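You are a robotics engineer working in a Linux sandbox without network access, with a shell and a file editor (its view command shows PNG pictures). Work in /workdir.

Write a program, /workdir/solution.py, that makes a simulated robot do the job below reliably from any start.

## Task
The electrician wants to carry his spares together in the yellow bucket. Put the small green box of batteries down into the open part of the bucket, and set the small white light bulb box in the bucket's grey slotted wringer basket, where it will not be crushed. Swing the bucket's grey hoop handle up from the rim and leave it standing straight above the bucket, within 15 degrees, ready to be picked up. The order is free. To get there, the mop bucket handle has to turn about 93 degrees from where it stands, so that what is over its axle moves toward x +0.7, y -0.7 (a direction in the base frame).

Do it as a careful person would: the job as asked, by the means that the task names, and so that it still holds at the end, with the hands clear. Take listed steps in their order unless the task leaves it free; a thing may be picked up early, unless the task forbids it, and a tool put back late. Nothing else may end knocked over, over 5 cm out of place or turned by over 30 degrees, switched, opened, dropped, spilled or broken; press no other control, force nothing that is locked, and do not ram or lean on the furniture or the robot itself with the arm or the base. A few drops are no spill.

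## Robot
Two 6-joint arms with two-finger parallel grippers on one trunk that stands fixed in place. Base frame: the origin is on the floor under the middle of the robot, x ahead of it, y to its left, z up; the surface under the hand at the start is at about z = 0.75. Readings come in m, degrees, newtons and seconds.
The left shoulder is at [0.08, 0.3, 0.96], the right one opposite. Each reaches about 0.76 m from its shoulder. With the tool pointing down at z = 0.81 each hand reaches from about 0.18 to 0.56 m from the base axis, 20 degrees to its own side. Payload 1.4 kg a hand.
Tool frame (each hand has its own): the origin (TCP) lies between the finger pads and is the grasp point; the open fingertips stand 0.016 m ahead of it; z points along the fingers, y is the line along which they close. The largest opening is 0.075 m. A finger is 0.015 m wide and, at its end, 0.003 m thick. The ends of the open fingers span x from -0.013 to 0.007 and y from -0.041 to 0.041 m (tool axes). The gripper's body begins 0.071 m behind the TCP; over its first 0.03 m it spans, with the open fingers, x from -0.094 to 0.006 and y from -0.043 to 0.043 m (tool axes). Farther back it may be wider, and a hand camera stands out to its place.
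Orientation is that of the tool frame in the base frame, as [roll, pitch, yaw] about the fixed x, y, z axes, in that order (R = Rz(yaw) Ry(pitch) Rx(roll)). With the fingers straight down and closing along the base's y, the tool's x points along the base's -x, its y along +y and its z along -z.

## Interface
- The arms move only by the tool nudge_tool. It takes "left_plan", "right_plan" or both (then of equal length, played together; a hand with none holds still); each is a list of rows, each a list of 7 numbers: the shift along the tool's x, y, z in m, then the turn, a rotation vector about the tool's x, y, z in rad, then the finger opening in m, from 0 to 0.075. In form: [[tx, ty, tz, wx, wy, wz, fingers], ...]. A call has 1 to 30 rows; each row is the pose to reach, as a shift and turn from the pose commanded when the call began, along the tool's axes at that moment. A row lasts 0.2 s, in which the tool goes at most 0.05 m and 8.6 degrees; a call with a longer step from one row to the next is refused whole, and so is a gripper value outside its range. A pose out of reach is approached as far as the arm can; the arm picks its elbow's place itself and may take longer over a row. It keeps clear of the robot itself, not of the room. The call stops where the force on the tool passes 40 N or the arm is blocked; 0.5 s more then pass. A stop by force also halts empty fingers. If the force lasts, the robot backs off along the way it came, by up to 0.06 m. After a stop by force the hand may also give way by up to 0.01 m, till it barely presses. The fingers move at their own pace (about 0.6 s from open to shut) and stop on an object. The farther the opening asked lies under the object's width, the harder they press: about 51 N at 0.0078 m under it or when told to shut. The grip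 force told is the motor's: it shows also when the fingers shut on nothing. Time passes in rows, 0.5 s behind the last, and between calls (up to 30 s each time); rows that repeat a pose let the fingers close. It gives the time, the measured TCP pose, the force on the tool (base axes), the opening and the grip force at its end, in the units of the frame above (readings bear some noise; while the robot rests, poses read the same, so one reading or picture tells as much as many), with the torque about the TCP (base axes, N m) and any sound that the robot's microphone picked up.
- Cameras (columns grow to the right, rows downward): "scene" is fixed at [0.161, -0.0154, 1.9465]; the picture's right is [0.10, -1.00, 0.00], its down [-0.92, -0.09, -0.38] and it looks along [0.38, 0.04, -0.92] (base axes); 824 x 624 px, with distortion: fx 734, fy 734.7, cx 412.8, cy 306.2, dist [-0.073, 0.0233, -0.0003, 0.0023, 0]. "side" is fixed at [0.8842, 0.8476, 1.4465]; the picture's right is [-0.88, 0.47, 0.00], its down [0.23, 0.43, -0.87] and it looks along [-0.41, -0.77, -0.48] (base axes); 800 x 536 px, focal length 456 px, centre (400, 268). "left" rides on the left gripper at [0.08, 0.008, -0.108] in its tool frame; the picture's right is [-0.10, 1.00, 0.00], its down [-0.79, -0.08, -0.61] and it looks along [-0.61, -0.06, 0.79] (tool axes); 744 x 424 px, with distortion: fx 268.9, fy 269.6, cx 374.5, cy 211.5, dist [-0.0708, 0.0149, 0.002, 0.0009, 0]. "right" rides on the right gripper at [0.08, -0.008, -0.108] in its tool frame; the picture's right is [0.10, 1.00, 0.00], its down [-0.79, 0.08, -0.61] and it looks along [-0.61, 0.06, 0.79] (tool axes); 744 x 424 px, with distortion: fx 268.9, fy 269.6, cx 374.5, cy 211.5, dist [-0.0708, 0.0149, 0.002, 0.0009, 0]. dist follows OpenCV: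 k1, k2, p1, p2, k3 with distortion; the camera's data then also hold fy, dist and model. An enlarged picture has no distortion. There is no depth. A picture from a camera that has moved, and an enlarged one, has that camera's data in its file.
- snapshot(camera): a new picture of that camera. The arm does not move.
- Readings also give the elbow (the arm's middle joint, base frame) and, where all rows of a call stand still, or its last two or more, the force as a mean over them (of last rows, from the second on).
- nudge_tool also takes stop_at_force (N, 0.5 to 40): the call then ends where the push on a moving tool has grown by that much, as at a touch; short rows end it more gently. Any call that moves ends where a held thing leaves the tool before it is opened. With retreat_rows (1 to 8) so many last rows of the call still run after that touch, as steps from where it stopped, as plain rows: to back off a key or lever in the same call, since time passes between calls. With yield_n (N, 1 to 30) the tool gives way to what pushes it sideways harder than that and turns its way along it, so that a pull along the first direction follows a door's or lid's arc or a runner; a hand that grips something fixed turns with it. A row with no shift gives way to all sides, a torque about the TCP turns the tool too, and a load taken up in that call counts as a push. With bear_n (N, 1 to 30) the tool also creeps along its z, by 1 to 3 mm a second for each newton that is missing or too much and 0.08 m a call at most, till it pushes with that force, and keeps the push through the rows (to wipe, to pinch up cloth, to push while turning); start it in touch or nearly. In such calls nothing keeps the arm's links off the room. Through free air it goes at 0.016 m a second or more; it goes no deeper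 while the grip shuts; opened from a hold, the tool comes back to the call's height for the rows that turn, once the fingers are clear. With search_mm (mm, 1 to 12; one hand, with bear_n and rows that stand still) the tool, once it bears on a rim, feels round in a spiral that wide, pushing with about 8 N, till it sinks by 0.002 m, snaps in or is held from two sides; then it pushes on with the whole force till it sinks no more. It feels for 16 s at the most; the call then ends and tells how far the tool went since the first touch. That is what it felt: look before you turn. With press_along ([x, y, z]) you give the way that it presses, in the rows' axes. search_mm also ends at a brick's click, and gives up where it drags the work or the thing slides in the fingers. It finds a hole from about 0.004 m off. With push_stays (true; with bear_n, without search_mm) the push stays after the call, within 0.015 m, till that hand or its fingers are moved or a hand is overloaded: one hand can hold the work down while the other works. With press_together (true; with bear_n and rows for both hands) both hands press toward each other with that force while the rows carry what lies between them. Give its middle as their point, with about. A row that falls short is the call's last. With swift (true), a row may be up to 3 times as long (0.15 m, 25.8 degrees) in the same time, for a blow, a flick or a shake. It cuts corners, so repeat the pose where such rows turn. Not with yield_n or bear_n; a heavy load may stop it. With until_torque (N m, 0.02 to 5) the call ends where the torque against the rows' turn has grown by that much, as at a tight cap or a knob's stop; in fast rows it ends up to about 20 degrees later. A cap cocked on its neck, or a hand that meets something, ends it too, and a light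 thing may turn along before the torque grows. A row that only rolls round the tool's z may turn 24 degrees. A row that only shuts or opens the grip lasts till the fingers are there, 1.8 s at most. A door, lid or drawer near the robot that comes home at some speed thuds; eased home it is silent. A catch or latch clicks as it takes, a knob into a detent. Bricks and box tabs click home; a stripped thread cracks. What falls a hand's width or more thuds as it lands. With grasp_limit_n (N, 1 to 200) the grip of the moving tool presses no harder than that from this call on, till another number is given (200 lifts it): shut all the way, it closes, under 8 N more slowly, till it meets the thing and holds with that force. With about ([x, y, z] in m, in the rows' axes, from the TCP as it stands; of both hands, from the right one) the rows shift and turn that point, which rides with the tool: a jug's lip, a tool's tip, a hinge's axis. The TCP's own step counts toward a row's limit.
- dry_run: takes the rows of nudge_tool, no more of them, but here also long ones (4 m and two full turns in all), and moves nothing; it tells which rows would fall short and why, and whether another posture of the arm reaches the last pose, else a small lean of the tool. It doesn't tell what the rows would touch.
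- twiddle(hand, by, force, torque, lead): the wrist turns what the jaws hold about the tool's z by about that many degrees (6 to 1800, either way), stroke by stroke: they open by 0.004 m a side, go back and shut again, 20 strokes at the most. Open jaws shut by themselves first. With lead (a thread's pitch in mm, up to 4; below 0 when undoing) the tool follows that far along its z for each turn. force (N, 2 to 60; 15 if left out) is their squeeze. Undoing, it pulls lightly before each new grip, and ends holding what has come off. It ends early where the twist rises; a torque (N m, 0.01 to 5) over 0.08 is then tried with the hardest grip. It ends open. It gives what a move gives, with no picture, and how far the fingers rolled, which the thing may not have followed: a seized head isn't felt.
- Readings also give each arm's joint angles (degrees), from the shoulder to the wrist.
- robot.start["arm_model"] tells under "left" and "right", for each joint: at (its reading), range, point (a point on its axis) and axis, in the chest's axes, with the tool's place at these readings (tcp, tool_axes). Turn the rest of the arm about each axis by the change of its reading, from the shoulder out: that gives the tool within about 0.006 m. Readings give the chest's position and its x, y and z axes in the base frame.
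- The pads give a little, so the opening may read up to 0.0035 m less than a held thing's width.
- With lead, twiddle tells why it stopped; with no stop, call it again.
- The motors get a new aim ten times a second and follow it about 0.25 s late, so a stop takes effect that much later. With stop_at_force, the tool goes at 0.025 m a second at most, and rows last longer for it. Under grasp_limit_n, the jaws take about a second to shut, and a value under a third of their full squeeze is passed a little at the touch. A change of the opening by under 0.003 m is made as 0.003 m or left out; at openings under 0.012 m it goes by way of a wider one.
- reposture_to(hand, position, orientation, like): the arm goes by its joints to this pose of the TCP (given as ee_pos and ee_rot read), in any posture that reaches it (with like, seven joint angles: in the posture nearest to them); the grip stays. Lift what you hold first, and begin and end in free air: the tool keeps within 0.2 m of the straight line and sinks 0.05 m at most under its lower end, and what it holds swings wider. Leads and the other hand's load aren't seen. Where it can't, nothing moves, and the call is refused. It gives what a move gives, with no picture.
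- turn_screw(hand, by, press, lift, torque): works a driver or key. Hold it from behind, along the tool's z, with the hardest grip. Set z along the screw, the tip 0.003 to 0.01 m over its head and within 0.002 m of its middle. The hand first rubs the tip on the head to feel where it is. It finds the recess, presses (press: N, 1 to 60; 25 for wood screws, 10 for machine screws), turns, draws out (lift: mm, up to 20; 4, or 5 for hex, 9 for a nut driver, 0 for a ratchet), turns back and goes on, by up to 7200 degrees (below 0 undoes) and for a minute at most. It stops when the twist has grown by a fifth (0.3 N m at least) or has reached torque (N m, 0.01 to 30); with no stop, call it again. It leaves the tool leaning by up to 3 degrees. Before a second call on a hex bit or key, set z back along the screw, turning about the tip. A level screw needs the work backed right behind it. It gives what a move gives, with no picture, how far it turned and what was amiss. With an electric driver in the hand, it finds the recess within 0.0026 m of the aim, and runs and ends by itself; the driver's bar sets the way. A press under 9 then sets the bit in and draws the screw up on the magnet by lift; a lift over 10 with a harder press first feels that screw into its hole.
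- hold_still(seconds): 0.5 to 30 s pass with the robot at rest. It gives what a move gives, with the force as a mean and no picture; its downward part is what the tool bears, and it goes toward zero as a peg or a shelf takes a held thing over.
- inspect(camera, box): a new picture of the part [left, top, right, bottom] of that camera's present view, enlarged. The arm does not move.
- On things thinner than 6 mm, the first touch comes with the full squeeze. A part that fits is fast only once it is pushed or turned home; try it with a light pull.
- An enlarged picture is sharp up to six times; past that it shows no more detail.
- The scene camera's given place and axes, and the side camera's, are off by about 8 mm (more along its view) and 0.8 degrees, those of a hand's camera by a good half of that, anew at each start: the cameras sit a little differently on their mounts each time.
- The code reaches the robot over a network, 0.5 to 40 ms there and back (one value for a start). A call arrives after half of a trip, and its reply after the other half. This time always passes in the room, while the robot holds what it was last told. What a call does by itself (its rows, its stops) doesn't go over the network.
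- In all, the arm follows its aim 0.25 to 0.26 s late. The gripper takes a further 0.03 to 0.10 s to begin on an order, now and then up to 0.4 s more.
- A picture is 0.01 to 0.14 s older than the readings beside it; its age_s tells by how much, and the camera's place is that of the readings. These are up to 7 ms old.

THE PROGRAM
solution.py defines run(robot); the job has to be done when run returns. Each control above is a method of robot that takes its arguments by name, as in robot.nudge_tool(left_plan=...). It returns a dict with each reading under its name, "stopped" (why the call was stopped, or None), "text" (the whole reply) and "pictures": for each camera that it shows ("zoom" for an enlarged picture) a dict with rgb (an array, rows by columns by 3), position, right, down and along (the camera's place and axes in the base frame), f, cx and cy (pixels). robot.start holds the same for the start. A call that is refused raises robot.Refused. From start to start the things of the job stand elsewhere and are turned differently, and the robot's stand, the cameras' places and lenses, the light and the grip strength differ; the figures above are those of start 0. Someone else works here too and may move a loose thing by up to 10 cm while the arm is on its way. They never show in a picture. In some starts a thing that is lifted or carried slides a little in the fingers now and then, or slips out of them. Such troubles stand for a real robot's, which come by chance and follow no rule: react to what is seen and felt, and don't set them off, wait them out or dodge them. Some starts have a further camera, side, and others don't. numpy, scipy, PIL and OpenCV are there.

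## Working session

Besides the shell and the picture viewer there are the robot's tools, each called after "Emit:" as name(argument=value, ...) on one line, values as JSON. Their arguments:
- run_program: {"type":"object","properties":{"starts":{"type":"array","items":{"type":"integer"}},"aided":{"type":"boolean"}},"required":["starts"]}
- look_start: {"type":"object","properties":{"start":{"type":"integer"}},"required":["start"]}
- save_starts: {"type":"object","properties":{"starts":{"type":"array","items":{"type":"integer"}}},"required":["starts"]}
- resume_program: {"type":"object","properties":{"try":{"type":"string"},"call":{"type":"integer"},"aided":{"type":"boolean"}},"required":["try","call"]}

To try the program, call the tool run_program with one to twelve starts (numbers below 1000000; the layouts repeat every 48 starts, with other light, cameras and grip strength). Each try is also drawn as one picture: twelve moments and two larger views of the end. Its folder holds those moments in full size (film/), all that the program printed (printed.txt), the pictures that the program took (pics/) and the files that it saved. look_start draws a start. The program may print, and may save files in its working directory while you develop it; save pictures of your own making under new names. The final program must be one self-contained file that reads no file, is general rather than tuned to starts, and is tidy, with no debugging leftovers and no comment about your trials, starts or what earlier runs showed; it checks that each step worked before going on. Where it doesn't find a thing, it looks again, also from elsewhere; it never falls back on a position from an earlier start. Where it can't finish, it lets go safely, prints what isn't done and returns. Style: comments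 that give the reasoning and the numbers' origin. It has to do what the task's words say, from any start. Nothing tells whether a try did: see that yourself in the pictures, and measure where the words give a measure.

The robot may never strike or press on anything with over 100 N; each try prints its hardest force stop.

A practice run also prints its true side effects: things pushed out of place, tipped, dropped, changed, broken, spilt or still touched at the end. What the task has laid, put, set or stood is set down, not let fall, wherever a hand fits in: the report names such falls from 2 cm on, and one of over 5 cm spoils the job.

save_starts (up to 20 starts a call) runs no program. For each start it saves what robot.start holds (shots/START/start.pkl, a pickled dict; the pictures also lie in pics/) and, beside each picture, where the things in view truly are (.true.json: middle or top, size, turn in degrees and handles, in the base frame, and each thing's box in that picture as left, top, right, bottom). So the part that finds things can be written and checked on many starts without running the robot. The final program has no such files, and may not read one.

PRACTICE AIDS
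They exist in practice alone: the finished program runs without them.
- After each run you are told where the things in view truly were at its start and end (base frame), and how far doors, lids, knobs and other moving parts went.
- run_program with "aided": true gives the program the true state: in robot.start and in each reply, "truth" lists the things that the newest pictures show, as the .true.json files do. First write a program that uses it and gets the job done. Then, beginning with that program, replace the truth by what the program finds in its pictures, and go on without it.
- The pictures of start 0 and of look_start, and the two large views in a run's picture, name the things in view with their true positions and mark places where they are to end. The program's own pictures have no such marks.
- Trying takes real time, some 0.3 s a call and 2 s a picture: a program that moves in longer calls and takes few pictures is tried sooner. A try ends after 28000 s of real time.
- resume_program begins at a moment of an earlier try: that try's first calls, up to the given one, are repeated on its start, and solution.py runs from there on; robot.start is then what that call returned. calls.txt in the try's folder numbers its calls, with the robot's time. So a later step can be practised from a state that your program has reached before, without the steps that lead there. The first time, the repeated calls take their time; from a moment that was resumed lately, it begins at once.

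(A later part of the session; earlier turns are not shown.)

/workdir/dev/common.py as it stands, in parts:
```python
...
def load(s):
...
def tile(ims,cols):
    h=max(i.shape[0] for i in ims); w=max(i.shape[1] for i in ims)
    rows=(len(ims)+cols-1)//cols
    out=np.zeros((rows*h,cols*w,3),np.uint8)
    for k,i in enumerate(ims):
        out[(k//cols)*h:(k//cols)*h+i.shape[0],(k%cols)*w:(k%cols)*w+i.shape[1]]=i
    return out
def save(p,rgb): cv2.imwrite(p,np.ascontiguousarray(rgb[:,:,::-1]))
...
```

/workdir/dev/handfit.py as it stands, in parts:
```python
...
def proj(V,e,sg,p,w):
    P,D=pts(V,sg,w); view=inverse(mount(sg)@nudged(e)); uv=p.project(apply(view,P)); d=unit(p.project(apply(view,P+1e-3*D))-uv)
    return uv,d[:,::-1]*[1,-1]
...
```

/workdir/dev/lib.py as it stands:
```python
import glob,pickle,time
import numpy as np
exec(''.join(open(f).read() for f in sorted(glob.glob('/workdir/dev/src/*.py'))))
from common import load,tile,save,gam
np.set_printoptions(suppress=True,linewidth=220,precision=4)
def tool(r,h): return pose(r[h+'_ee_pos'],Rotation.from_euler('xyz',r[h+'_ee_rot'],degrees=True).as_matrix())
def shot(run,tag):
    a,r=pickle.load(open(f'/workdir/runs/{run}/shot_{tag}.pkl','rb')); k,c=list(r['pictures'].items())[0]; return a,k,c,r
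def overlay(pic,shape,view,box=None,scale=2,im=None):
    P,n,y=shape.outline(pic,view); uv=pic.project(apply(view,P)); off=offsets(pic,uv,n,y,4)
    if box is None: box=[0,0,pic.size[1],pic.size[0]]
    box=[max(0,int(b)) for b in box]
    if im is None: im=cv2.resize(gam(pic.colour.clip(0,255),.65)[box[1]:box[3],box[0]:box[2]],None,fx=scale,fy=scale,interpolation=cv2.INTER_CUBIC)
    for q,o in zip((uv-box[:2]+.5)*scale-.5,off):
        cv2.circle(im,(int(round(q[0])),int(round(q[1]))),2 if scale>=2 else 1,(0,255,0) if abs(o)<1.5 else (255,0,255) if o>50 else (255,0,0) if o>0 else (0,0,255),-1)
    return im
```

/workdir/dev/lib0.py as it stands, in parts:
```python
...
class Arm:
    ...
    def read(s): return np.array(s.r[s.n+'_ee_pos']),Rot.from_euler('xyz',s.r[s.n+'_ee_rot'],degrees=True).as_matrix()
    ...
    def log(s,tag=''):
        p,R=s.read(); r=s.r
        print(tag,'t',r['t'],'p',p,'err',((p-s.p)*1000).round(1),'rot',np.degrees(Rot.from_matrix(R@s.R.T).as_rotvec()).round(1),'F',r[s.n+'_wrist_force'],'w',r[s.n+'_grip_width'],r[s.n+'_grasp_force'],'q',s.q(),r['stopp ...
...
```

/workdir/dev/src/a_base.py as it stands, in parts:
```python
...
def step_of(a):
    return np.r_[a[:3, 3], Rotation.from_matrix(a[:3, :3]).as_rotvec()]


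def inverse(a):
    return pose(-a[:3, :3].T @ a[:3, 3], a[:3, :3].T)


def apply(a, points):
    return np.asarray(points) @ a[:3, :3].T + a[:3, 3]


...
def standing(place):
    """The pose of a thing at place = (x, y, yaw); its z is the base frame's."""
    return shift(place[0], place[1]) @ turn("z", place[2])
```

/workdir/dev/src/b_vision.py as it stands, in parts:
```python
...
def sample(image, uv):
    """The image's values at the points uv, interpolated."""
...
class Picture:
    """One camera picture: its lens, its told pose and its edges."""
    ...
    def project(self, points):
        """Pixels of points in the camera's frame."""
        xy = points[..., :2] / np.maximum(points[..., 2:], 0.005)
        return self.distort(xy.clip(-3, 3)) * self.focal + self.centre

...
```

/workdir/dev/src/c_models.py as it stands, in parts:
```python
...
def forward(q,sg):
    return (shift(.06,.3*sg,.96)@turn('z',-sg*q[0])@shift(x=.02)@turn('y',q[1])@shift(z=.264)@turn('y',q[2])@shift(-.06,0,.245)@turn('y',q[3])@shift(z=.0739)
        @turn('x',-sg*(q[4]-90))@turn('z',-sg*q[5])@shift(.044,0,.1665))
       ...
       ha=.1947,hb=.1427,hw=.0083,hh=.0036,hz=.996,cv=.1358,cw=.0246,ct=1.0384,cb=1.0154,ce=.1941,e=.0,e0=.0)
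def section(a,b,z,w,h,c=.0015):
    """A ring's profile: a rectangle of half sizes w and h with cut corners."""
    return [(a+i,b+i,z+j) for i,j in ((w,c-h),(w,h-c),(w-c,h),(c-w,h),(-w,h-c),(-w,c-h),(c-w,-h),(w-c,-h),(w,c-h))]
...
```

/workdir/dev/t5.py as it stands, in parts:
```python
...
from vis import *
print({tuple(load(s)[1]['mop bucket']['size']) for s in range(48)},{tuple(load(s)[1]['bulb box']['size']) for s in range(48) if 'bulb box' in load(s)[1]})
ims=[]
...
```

View /workdir/dev/a.png

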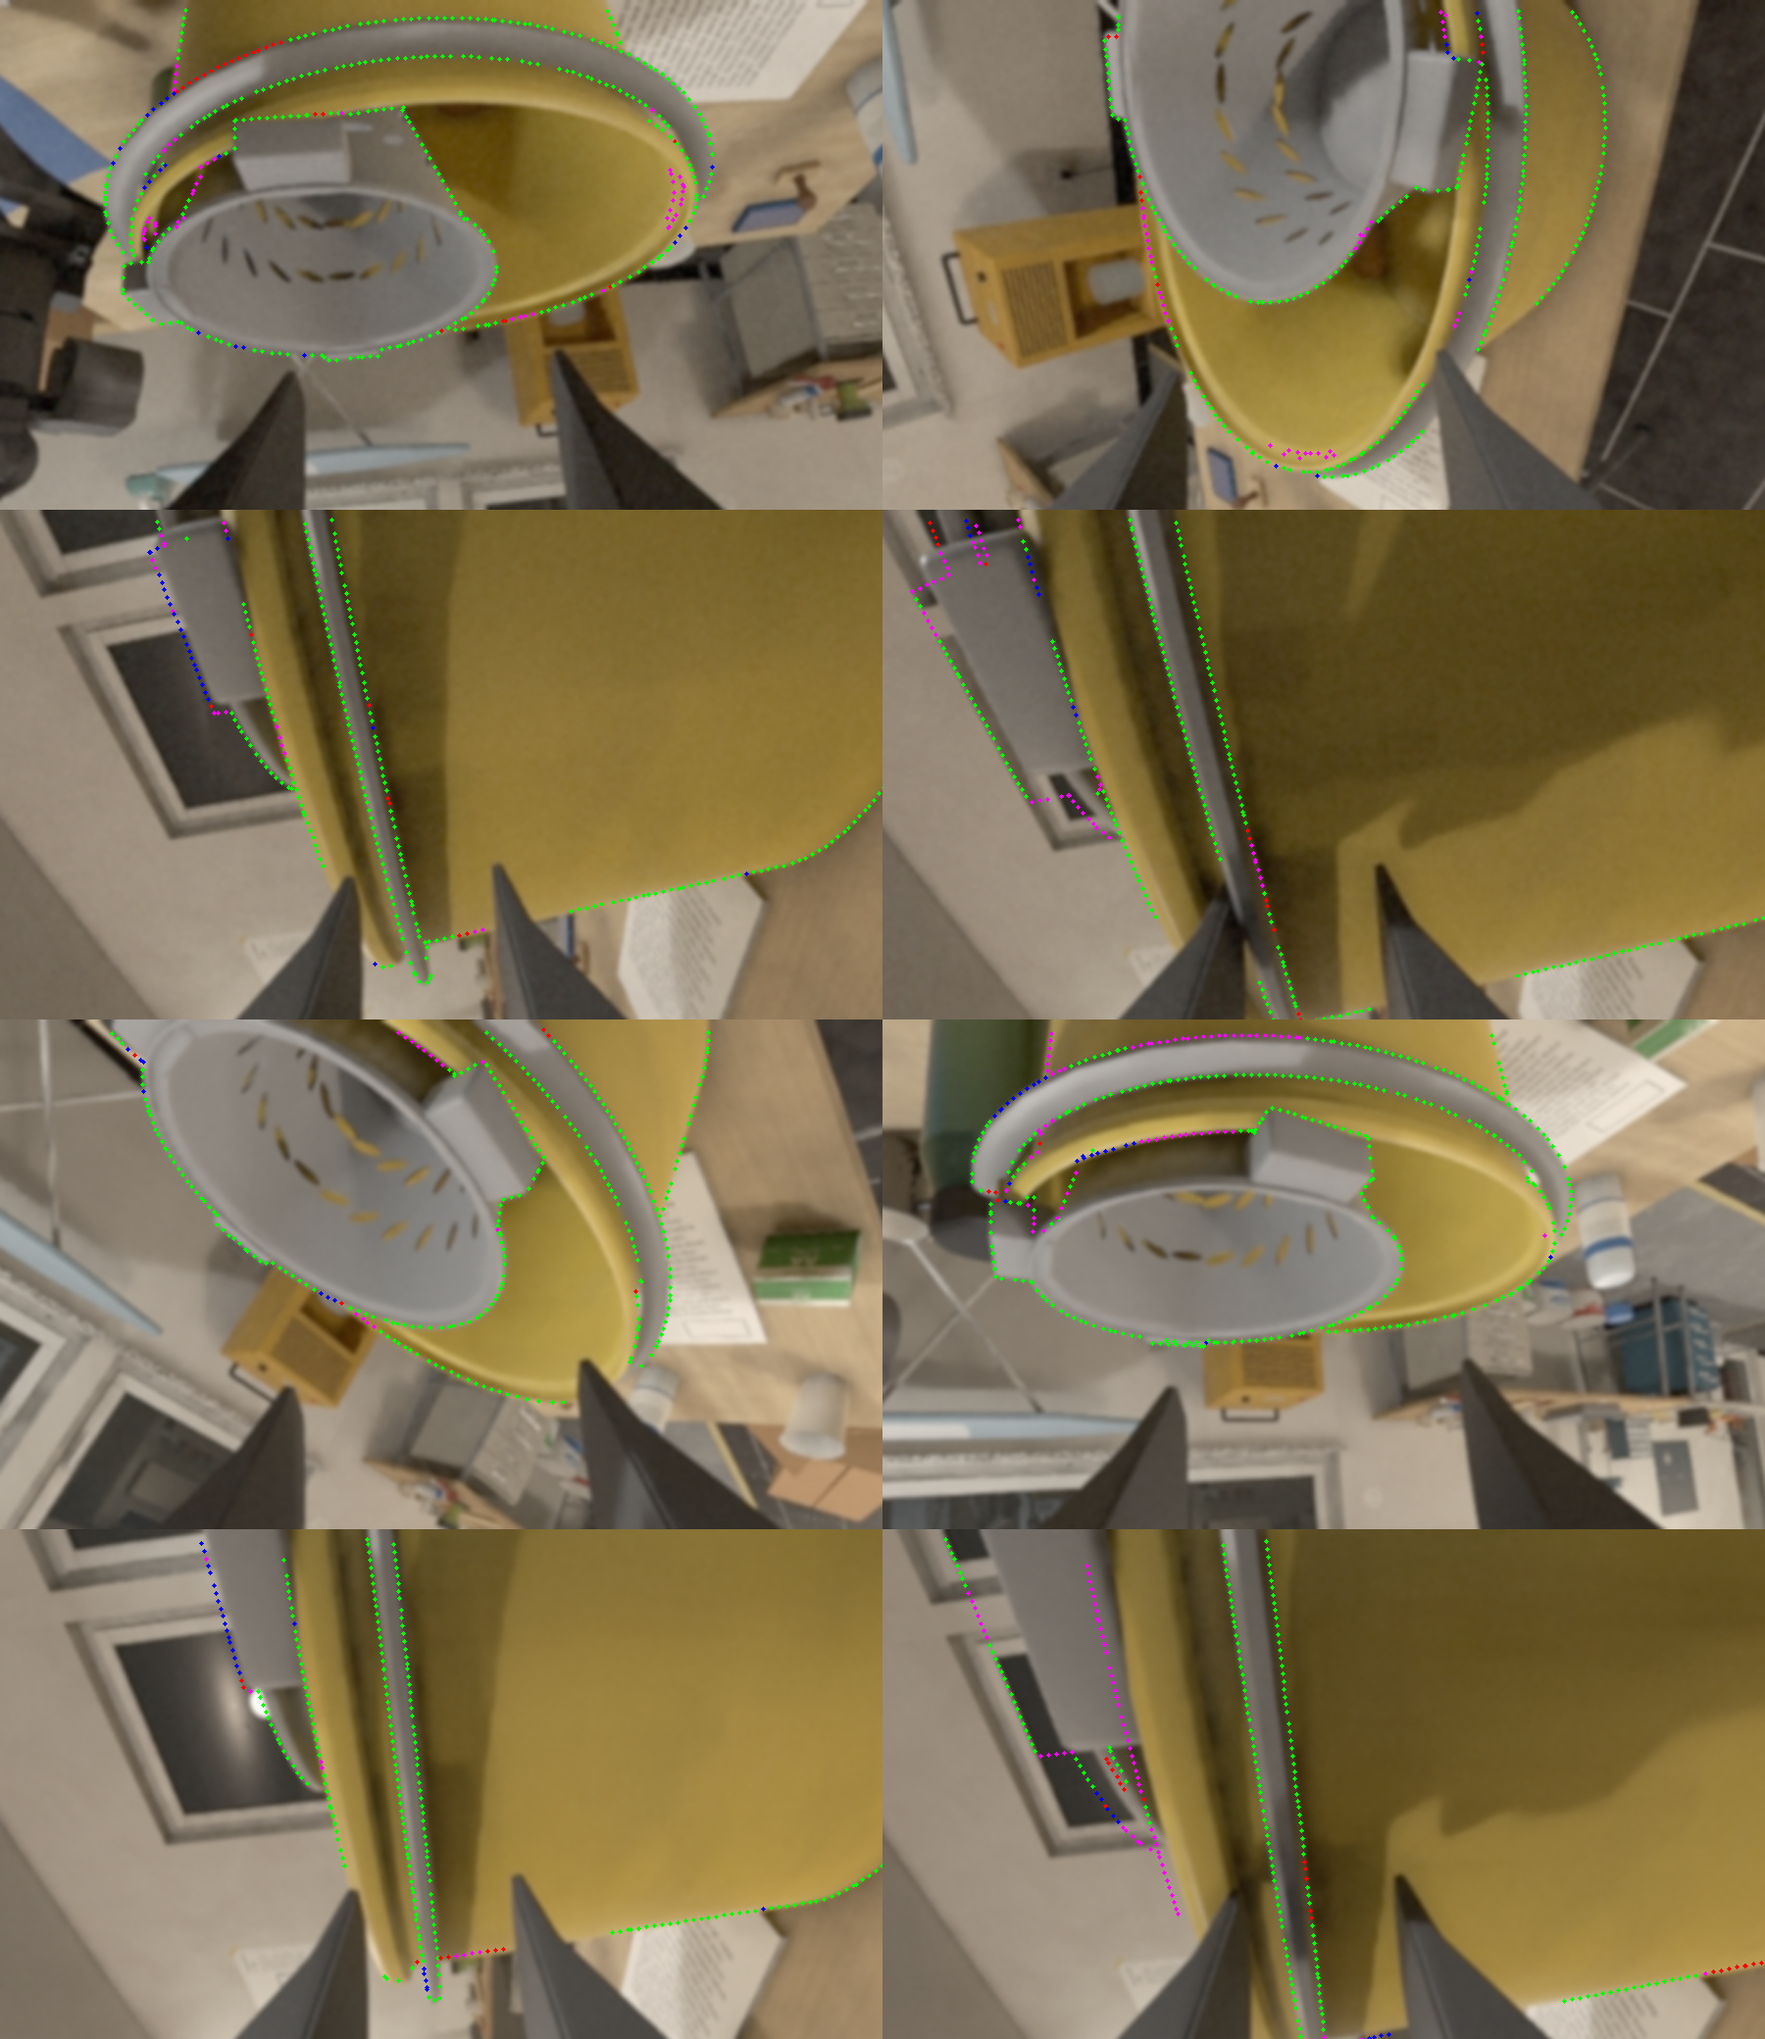

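```bash
cd /workdir/dev && python3 - <<'E'
s=open('src/c_models.py').read()
a=s.index("S=dict("); b=s.index("def section")
s=s[:a]+"S={'la': 0.1853, 'lb': 0.1358, 'lw': 0.0033, 'lz': 1.0122, 'lh': 0.0058, 'a0': 0.1573, 'b0': 0.1153, 'a1': 0.1739, 'b1': 0.1326, 'cu': -0.0649, 'r0': 0.0632, 'r1': 0.1046, 'cz': 0.9073, 'ra': 0.1119, 'rb': 0.1119, 'rz': 1.0393, 'rh': 0.0028, 'ha': 0.1959, 'hb': 0.1437, 'hw': 0.008, 'hh': 0.0035, 'hz': 0.996, 'cv': 0.1317, 'cw': 0.0242, 'ct': 1.0383, 'cb': 1.0173, 'ce': 0.1932, 'e': 0., 'e0': 0.}\n"+s[b:]
open('src/c_models.py','w').write(s)
E
cat > t9.py <<'E'
from lib import *
from scipy.optimize import least_squares
print(load(18)[1]['mop bucket handle'],load(18)[1]['mop bucket'],load(18)[1]['goal'],load(18)[1]['battery box'])
out=pickle.load(open('t8.pkl','rb'))
for s in (22,18):
    D=[o for o in out if o[0]==s and o[2]=='left' and o[1]!='hoop1']
    def res(x):
        r=[]
        for _,t,k,a,T in D:
            q=np.array(a['left_joint angles'])[[0,1,3,4,5,6]]; P=tool(a,k)@inverse(forward(q,1))@forward(q+x,1); e=step_of(inverse(P)@T); R=T[:3,:3]
            r.append(np.r_[R@e[:3]*1e3,np.degrees(R@e[3:])])
        return np.array(r)
    W=np.array([[1/1.5]*3+[1/.3]*3]*len(D))*np.array([1 if d[1][0]=='v' else .4 for d in D])[:,None]
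    x=least_squares(lambda x:np.r_[(res(x)*W).ravel(),x/3],np.zeros(6)).x; print(s,x.round(2)); print(res(x).round(1))
E
python3 t9.py
```

```text
{'name': 'mop bucket handle', 'centre': [0.582, 0.042, 0.991], 'handles': [[0.547, 0.077, 0.989]], 'moves': 'turns', 'axis': [-0.71, -0.71, 0.0], 'pivot': [0.648, -0.024, 0.996], 'now': 93.0, 'shut_open': [93.0, -93.0], 'box': [322, 224, 469, 498]} {'name': 'mop bucket', 'centre': [0.648, -0.024, 0.895], 'size': [0.376, 0.273, 0.29], 'yaw': -135.0, 'tilt': 0, 'foot_top_z': [0.75, 1.04], 'box': [238, 220, 460, 494]} {'name': 'mop bucket', 'top': [0.602, -0.07, 0.907], 'size': [0.091, 0.091], 'yaw': -135.0} {'name': 'battery box', 'centre': [0.758, 0.288, 0.78], 'size': [0.08, 0.04, 0.06], 'yaw': -49.0, 'tilt': 0, 'foot_top_z': [0.75, 0.81], 'box': [482, 493, 540, 535]}
22 [ 0.72  0.93 -0.82  2.1   2.03 -2.44]
[[ 0.1 -0.2 -0.8  0.2 -0.   0. ]
 [ 0.6 -1.6 -1.3  0.2  0.1  0.1]
 [ 1.1 -0.4  2.1 -0.1  0.1  0.3]
 [-0.2 -0.3  0.9  0.1  0.  -0.3]
 [-0.9  2.7 -1.5 -0.3 -0.2 -0.2]
 [-0.5 -0.  -4.   0.3 -0.2  0.5]
 [ 0.1  0.1  3.9 -0.2 -0.5 -0. ]]
18 [ 0.26  0.24 -0.22  1.27  1.17  0.92]
[[ 1.   1.4  0.8 -0.1  0.2  0. ]
 [-0.9 -1.2 -1.   0.1 -0.2 -0.3]
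 [-0.1 -0.8  0.6 -0.1 -0.   0.5]
 [ 0.2 -0.5  1.3  0.1  0.2 -0.2]
 [ 0.3  0.2 -2.   0.1 -0.1  0. ]
 [-1.8  3.2 -2.4 -0.5 -0.5  0. ]
 [ 2.  -0.3  5.   0.9  0.6  0.3]]
```

```bash
cd /workdir/dev && cat > t10.py <<'E'
from lib import *
ims=[]
for n in ('battery box','bulb box'):
  for s in range(48):
    st,tr=load(s); pic=st['pictures']['scene']
    from common import proj
    c=tr[n]['centre'] if n in tr else apply(standing([*tr['mop bucket']['centre'][:2],45]),[-.276,.097,.8])
    u,v=proj(pic,c).astype(int); im=np.pad(pic['rgb'],((40,40),(40,40),(0,0)))[v+5:v+75,u+5:u+75]
    im=cv2.resize(im,(150,150),interpolation=cv2.INTER_CUBIC); cv2.putText(im,str(s),(2,12),0,.45,(255,0,0),1); ims.append(im)
Z=[cv2.resize(pickle.load(open(f'../runs/011_start{s}/zoom_{n}.pkl','rb'))['pictures']['zoom']['rgb'],(450,338),interpolation=cv2.INTER_AREA) for s in(22,18) for n in('bat','bul')]
save('a.png',np.vstack([tile(ims,12),tile(Z,4)]))
z=pickle.load(open(f'../runs/011_start22/zoom_bat.pkl','rb'))['pictures']['zoom']; print({k:(v.shape if k=='rgb' else v) for k,v in z.items()})
E
python3 t10.py
```

```text
{'position': array([ 0.364 , -0.0399,  1.9885]), 'right': array([ 0.3549, -0.9349,  0.    ]), 'down': array([-0.9284, -0.3524, -0.1181]), 'along': array([ 0.1104,  0.0419, -0.993 ]), 'f': 3091.1, 'cx': 954.5, 'cy': 1109.7, 'age_s': 0.068, 'rgb': (626, 824, 3)}
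```

View /workdir/dev/a.png

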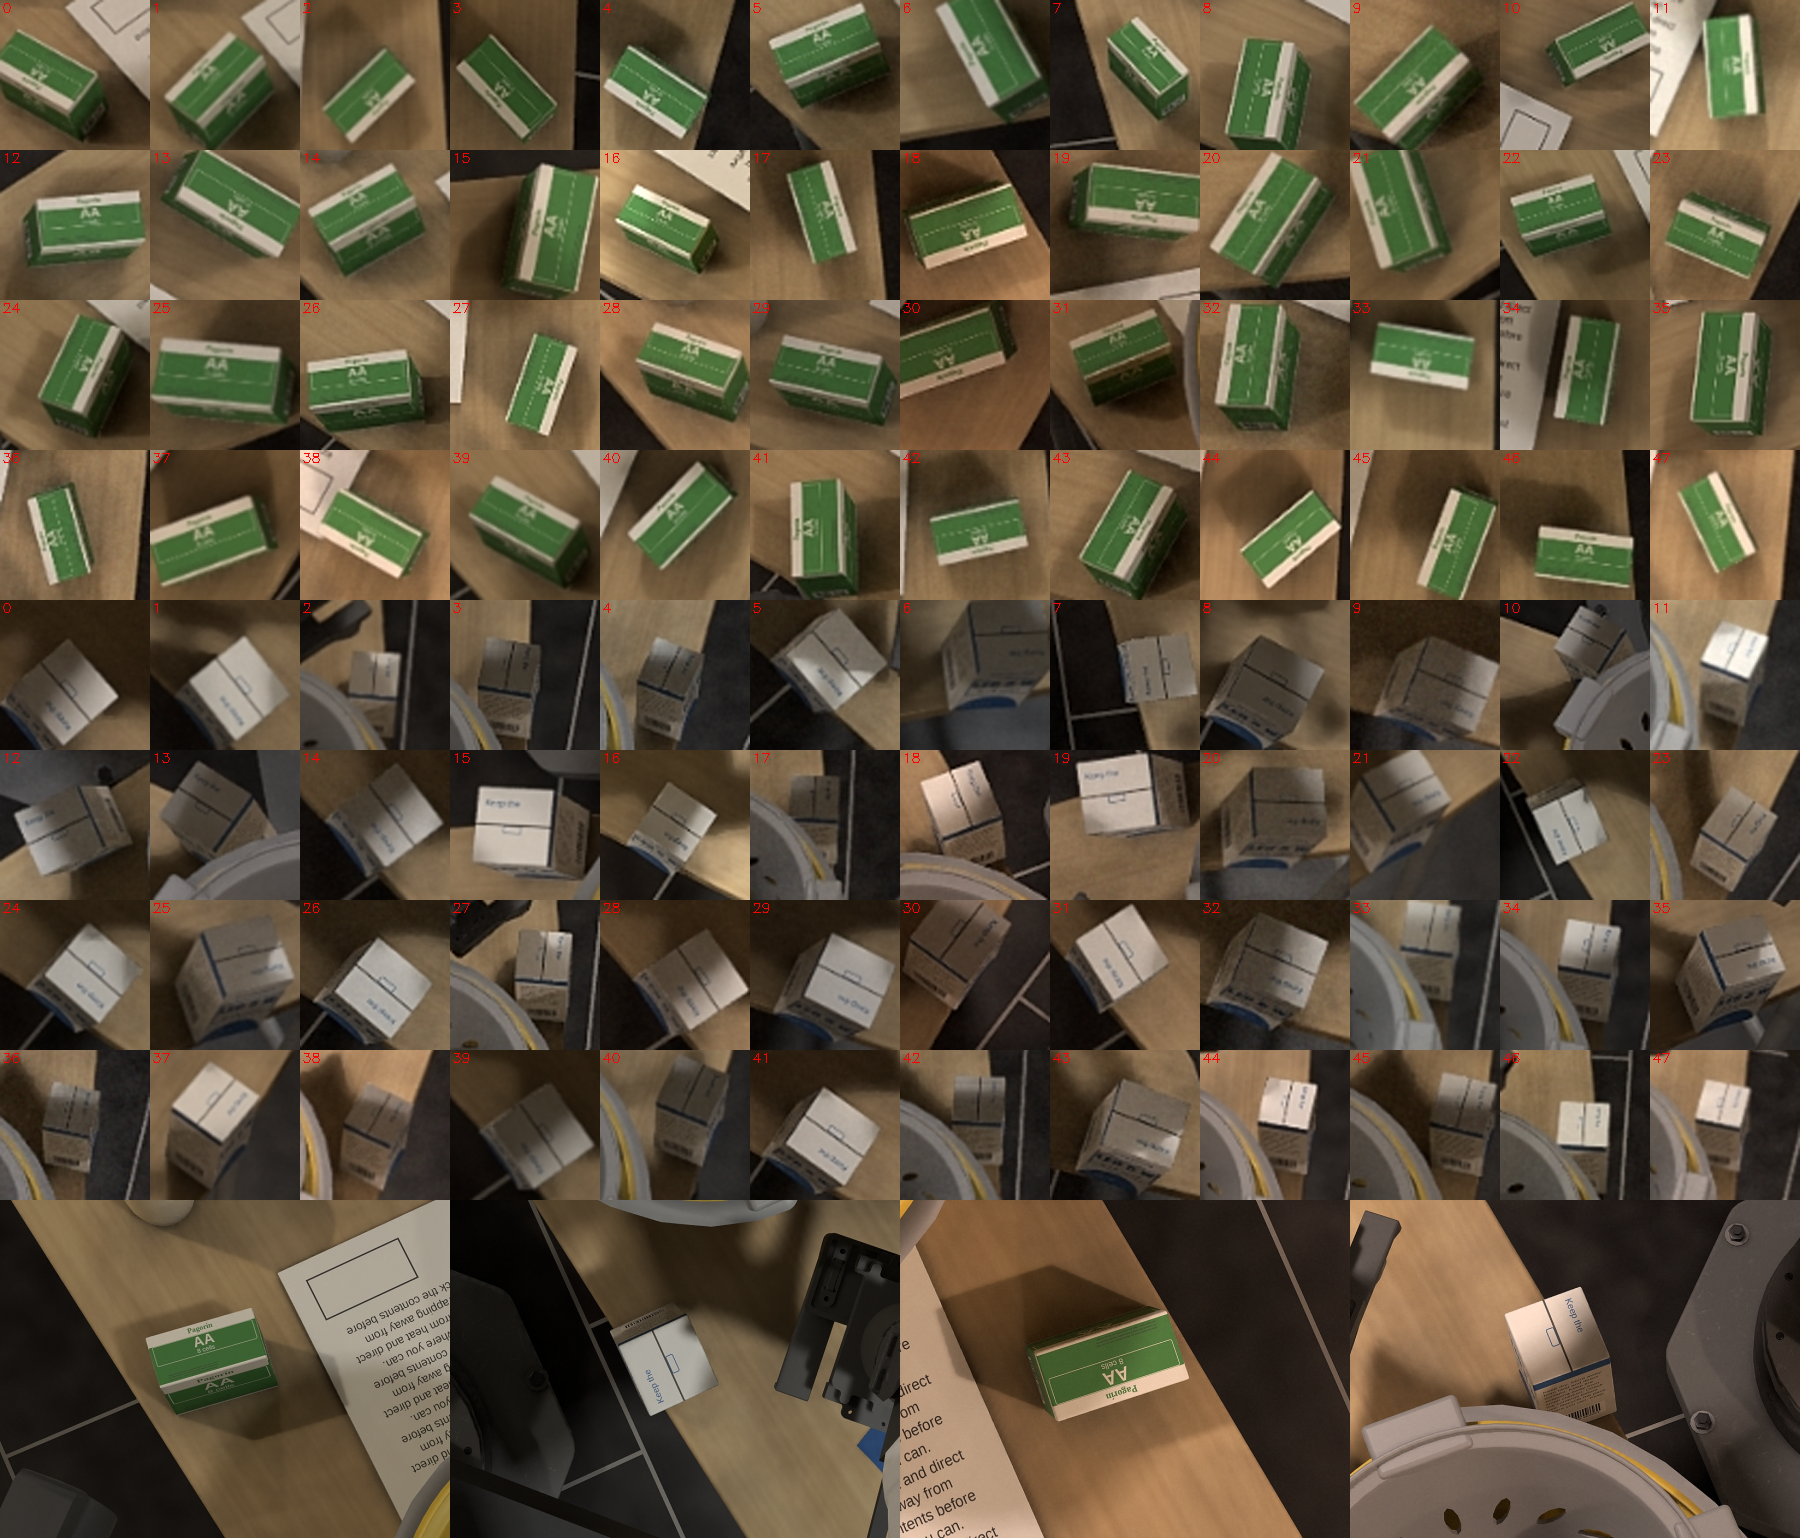

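```bash
cd /workdir/dev && cat > t11.py <<'E'
from lib import *
# colour statistics on box faces vs surroundings
rows=[]
for s in range(48):
    st,tr=load(s); pic=Picture(st['pictures']['scene']); W=inverse(pic.pose); B=standing([*tr['mop bucket']['centre'][:2],45])
    col=lambda P:np.median(sample(pic.colour,pic.project(apply(W@B,P))),0)
    g=np.array([[x,y,0] for x in(-.01,0,.01) for y in(-.01,0,.01)])
    top=col(g+[-.276,.097,.85]); wood=col(g+[-.33,.03,.75]); bk=col(g*3+[-.065,0,.907]); fl=col(g+[-.2,.3,.75])
    b=np.median(sample(pic.colour,pic.project(apply(W,g*.7+tr['battery box']['centre']+[0,0,.03]))),0)
    f=lambda c:'%3d %5.2f %5.2f'%(c.mean(),np.log(c[0]/c[2]),np.log(c[1]**2/c[0]/c[2]))
    if s%2: print(s,'bulb',f(top),'| wood',f(wood),'| basket',f(bk),'| floor',f(fl),'| bat',f(b))
for s in (22,18):
  for t in ('bulb0','bulb1'):
    a,k,c,_=shot(f'011_start{s}',t); im=c['rgb']; print(s,t)
    for v in range(20,160,9): print('  ',v,f(im[v:v+3,385:395].reshape(-1,3).mean(0)),end='')
    print()
E
python3 t11.py
```

```text
1 bulb 171  0.12  0.03 | wood  93  0.50  0.13 | basket  85  0.05  0.01 | floor   4  0.67 -0.04 | bat  81  0.22  0.91
3 bulb  53  0.21  0.01 | wood  94  0.49  0.11 | basket 106  0.03 -0.00 | floor  12  0.41  0.12 | bat  59  0.70  0.66
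5 bulb 135  0.11  0.01 | wood  99  0.44  0.11 | basket  93 -0.01  0.01 | floor  46  0.04 -0.03 | bat  84  0.15  0.93
7 bulb  93  0.17  0.02 | wood  76  0.50  0.13 | basket  91  0.00 -0.02 | floor  15  0.24 -0.07 | bat  83  0.20  0.86
9 bulb  61  0.37  0.09 | wood  28  0.96  0.24 | basket  92  0.06 -0.03 | floor  25  0.36  0.04 | bat  82  0.22  1.04
11 bulb 238  0.07  0.03 | wood 129  0.43  0.12 | basket 148  0.02  0.00 | floor  83  0.01  0.02 | bat 105  0.15  0.98
13 bulb  60  0.32  0.05 | wood  30  0.90  0.27 | basket  97  0.01 -0.04 | floor  25  0.26  0.02 | bat 132  0.20  0.22
15 bulb 182  0.10  0.01 | wood  99  0.55  0.12 | basket  99  0.06 -0.00 | floor  21  0.38  0.06 | bat 136  0.28  0.25
17 bulb  50  0.35  0.09 | wood  98  0.20 -0.01 | basket 108  0.06 -0.01 | floor  16  0.38  0.01 | bat  82  0.20  1.04
19 bulb 158  0.18  0.00 | wood  59  0.17 -0.04 | basket  71  0.09 -0.02 | floor  16  0.55  0.07 | bat 129  0.25  0.11
21 bulb 112  0.25  0.12 | wood 109  0.46  0.15 | basket 104  0.08  0.00 | floor  36  0.27  0.05 | bat  73  0.30  1.04
23 bulb 116  0.24  0.04 | wood  38  0.84  0.23 | basket 105  0.07 -0.02 | floor  17  0.39  0.09 | bat 121  0.24  0.49
25 bulb  89  0.24  0.02 | wood  88  0.43  0.08 | basket  90  0.01 -0.02 | floor  21  0.10 -0.09 | bat  85  0.17  0.82
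27 bulb 104  0.26  0.03 | wood  20  0.39  0.08 | basket 106  0.04 -0.00 | floor  63  0.07 -0.01 | bat  92  0.37  0.88
29 bulb 149  0.07  0.00 | wood  80  0.47  0.08 | basket  78  0.02 -0.02 | floor  18  0.38  0.04 | bat  77  0.20  0.80
31 bulb 146  0.19 -0.02 | wood 100  0.57  0.10 | basket  90  0.12 -0.03 | floor  23  0.33 -0.05 | bat  61  0.60  0.73
33 bulb  75  0.28  0.03 | wood 119  0.06  0.01 | basket 129 -0.01  0.01 | floor  41  0.15  0.06 | bat 151  0.15  0.32
35 bulb  94  0.26  0.03 | wood  92  0.46  0.09 | basket  96  0.05 -0.03 | floor  35  0.10 -0.05 | bat  76  0.22  1.03
37 bulb 179  0.14  0.01 | wood  96  0.58  0.12 | basket 106  0.11 -0.01 | floor  57  0.17 -0.01 | bat  98  0.26  0.69
39 bulb  51  0.40  0.11 | wood  23  1.04  0.37 | basket  85  0.06  0.01 | floor  19  0.25  0.02 | bat  96  0.20  0.70
41 bulb 162  0.15  0.00 | wood  91  0.51  0.11 | basket  81  0.07 -0.02 | floor  21  0.36  0.04 | bat  75  0.26  1.10
43 bulb 100  0.28  0.03 | wood  72  0.24  0.13 | basket  87  0.07  0.01 | floor   3  0.72 -0.17 | bat  77  0.28  1.02
45 bulb  45  0.67  0.27 | wood  27  1.09  0.35 | basket  69  0.15 -0.01 | floor  32  0.29  0.03 | bat  56  0.79  0.23
47 bulb 203  0.16 -0.01 | wood 118  0.55  0.08 | basket 134  0.14 -0.03 | floor  70  0.14 -0.02 | bat 119  0.25  0.76
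22 bulb0
   20 128  0.17  0.06   29 116  0.16  0.05   38 112  0.15  0.04   47 120  0.14  0.04   56 124  0.13  0.04   65 130  0.08  0.03   74  53 -1.03  0.11   83 177  0.11  0.04   92 187  0.11  0.03   101 152  0.13  0.04   110  82  0.27  0.07   119  78  0.28  0.08   128 111  0.46  0.12   137 110  0.50  0.13   146 112  0.52  0.14   155  87  0.58  0.16
22 bulb1
   20 116  0.48  0.15   29 111  0.48  0.14   38  99  0.46  0.14   47 115  0.19  0.05   56  82  0.16  0.03   65  84  0.13  0.03   74 135  0.16  0.05   83 116  0.16  0.05   92 138  0.13  0.05   101 116  0.14  0.04   110 121  0.13  0.04   119 125  0.14  0.04   128  95  0.17  0.05   137  88  0.21  0.05   146  26 -0.88  0.14   155  62  0.08  0.03
18 bulb0
   20  78  0.27 -0.02   29 129  0.25 -0.01   38 130  0.25 -0.00   47 115  0.24  0.00   56 125  0.23 -0.01   65 123  0.22 -0.00   74 106  0.24 -0.00   83 106  0.24  0.00   92  42 -0.54 -0.04   101  39 -0.34 -0.07   110  64  0.40  0.04   119  57  0.39  0.02   128  58  0.38  0.02   137  59  0.45  0.06   146 116  0.61  0.10   155  79  0.73  0.13
18 bulb1
   20 104  0.57  0.10   29 105  0.57  0.10   38 104  0.57  0.10   47  98  0.56  0.10   56  81  0.49  0.08   65 104  0.29  0.01   74  65  0.30 -0.00   83  59  0.33  0.01   92  80  0.40  0.03   101  68  0.47  0.05   110  64  0.44  0.05   119  51  0.49  0.05   128  54  0.44  0.04   137  65  0.40  0.03   146  63  0.40  0.03   155  56  0.41  0.02
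```

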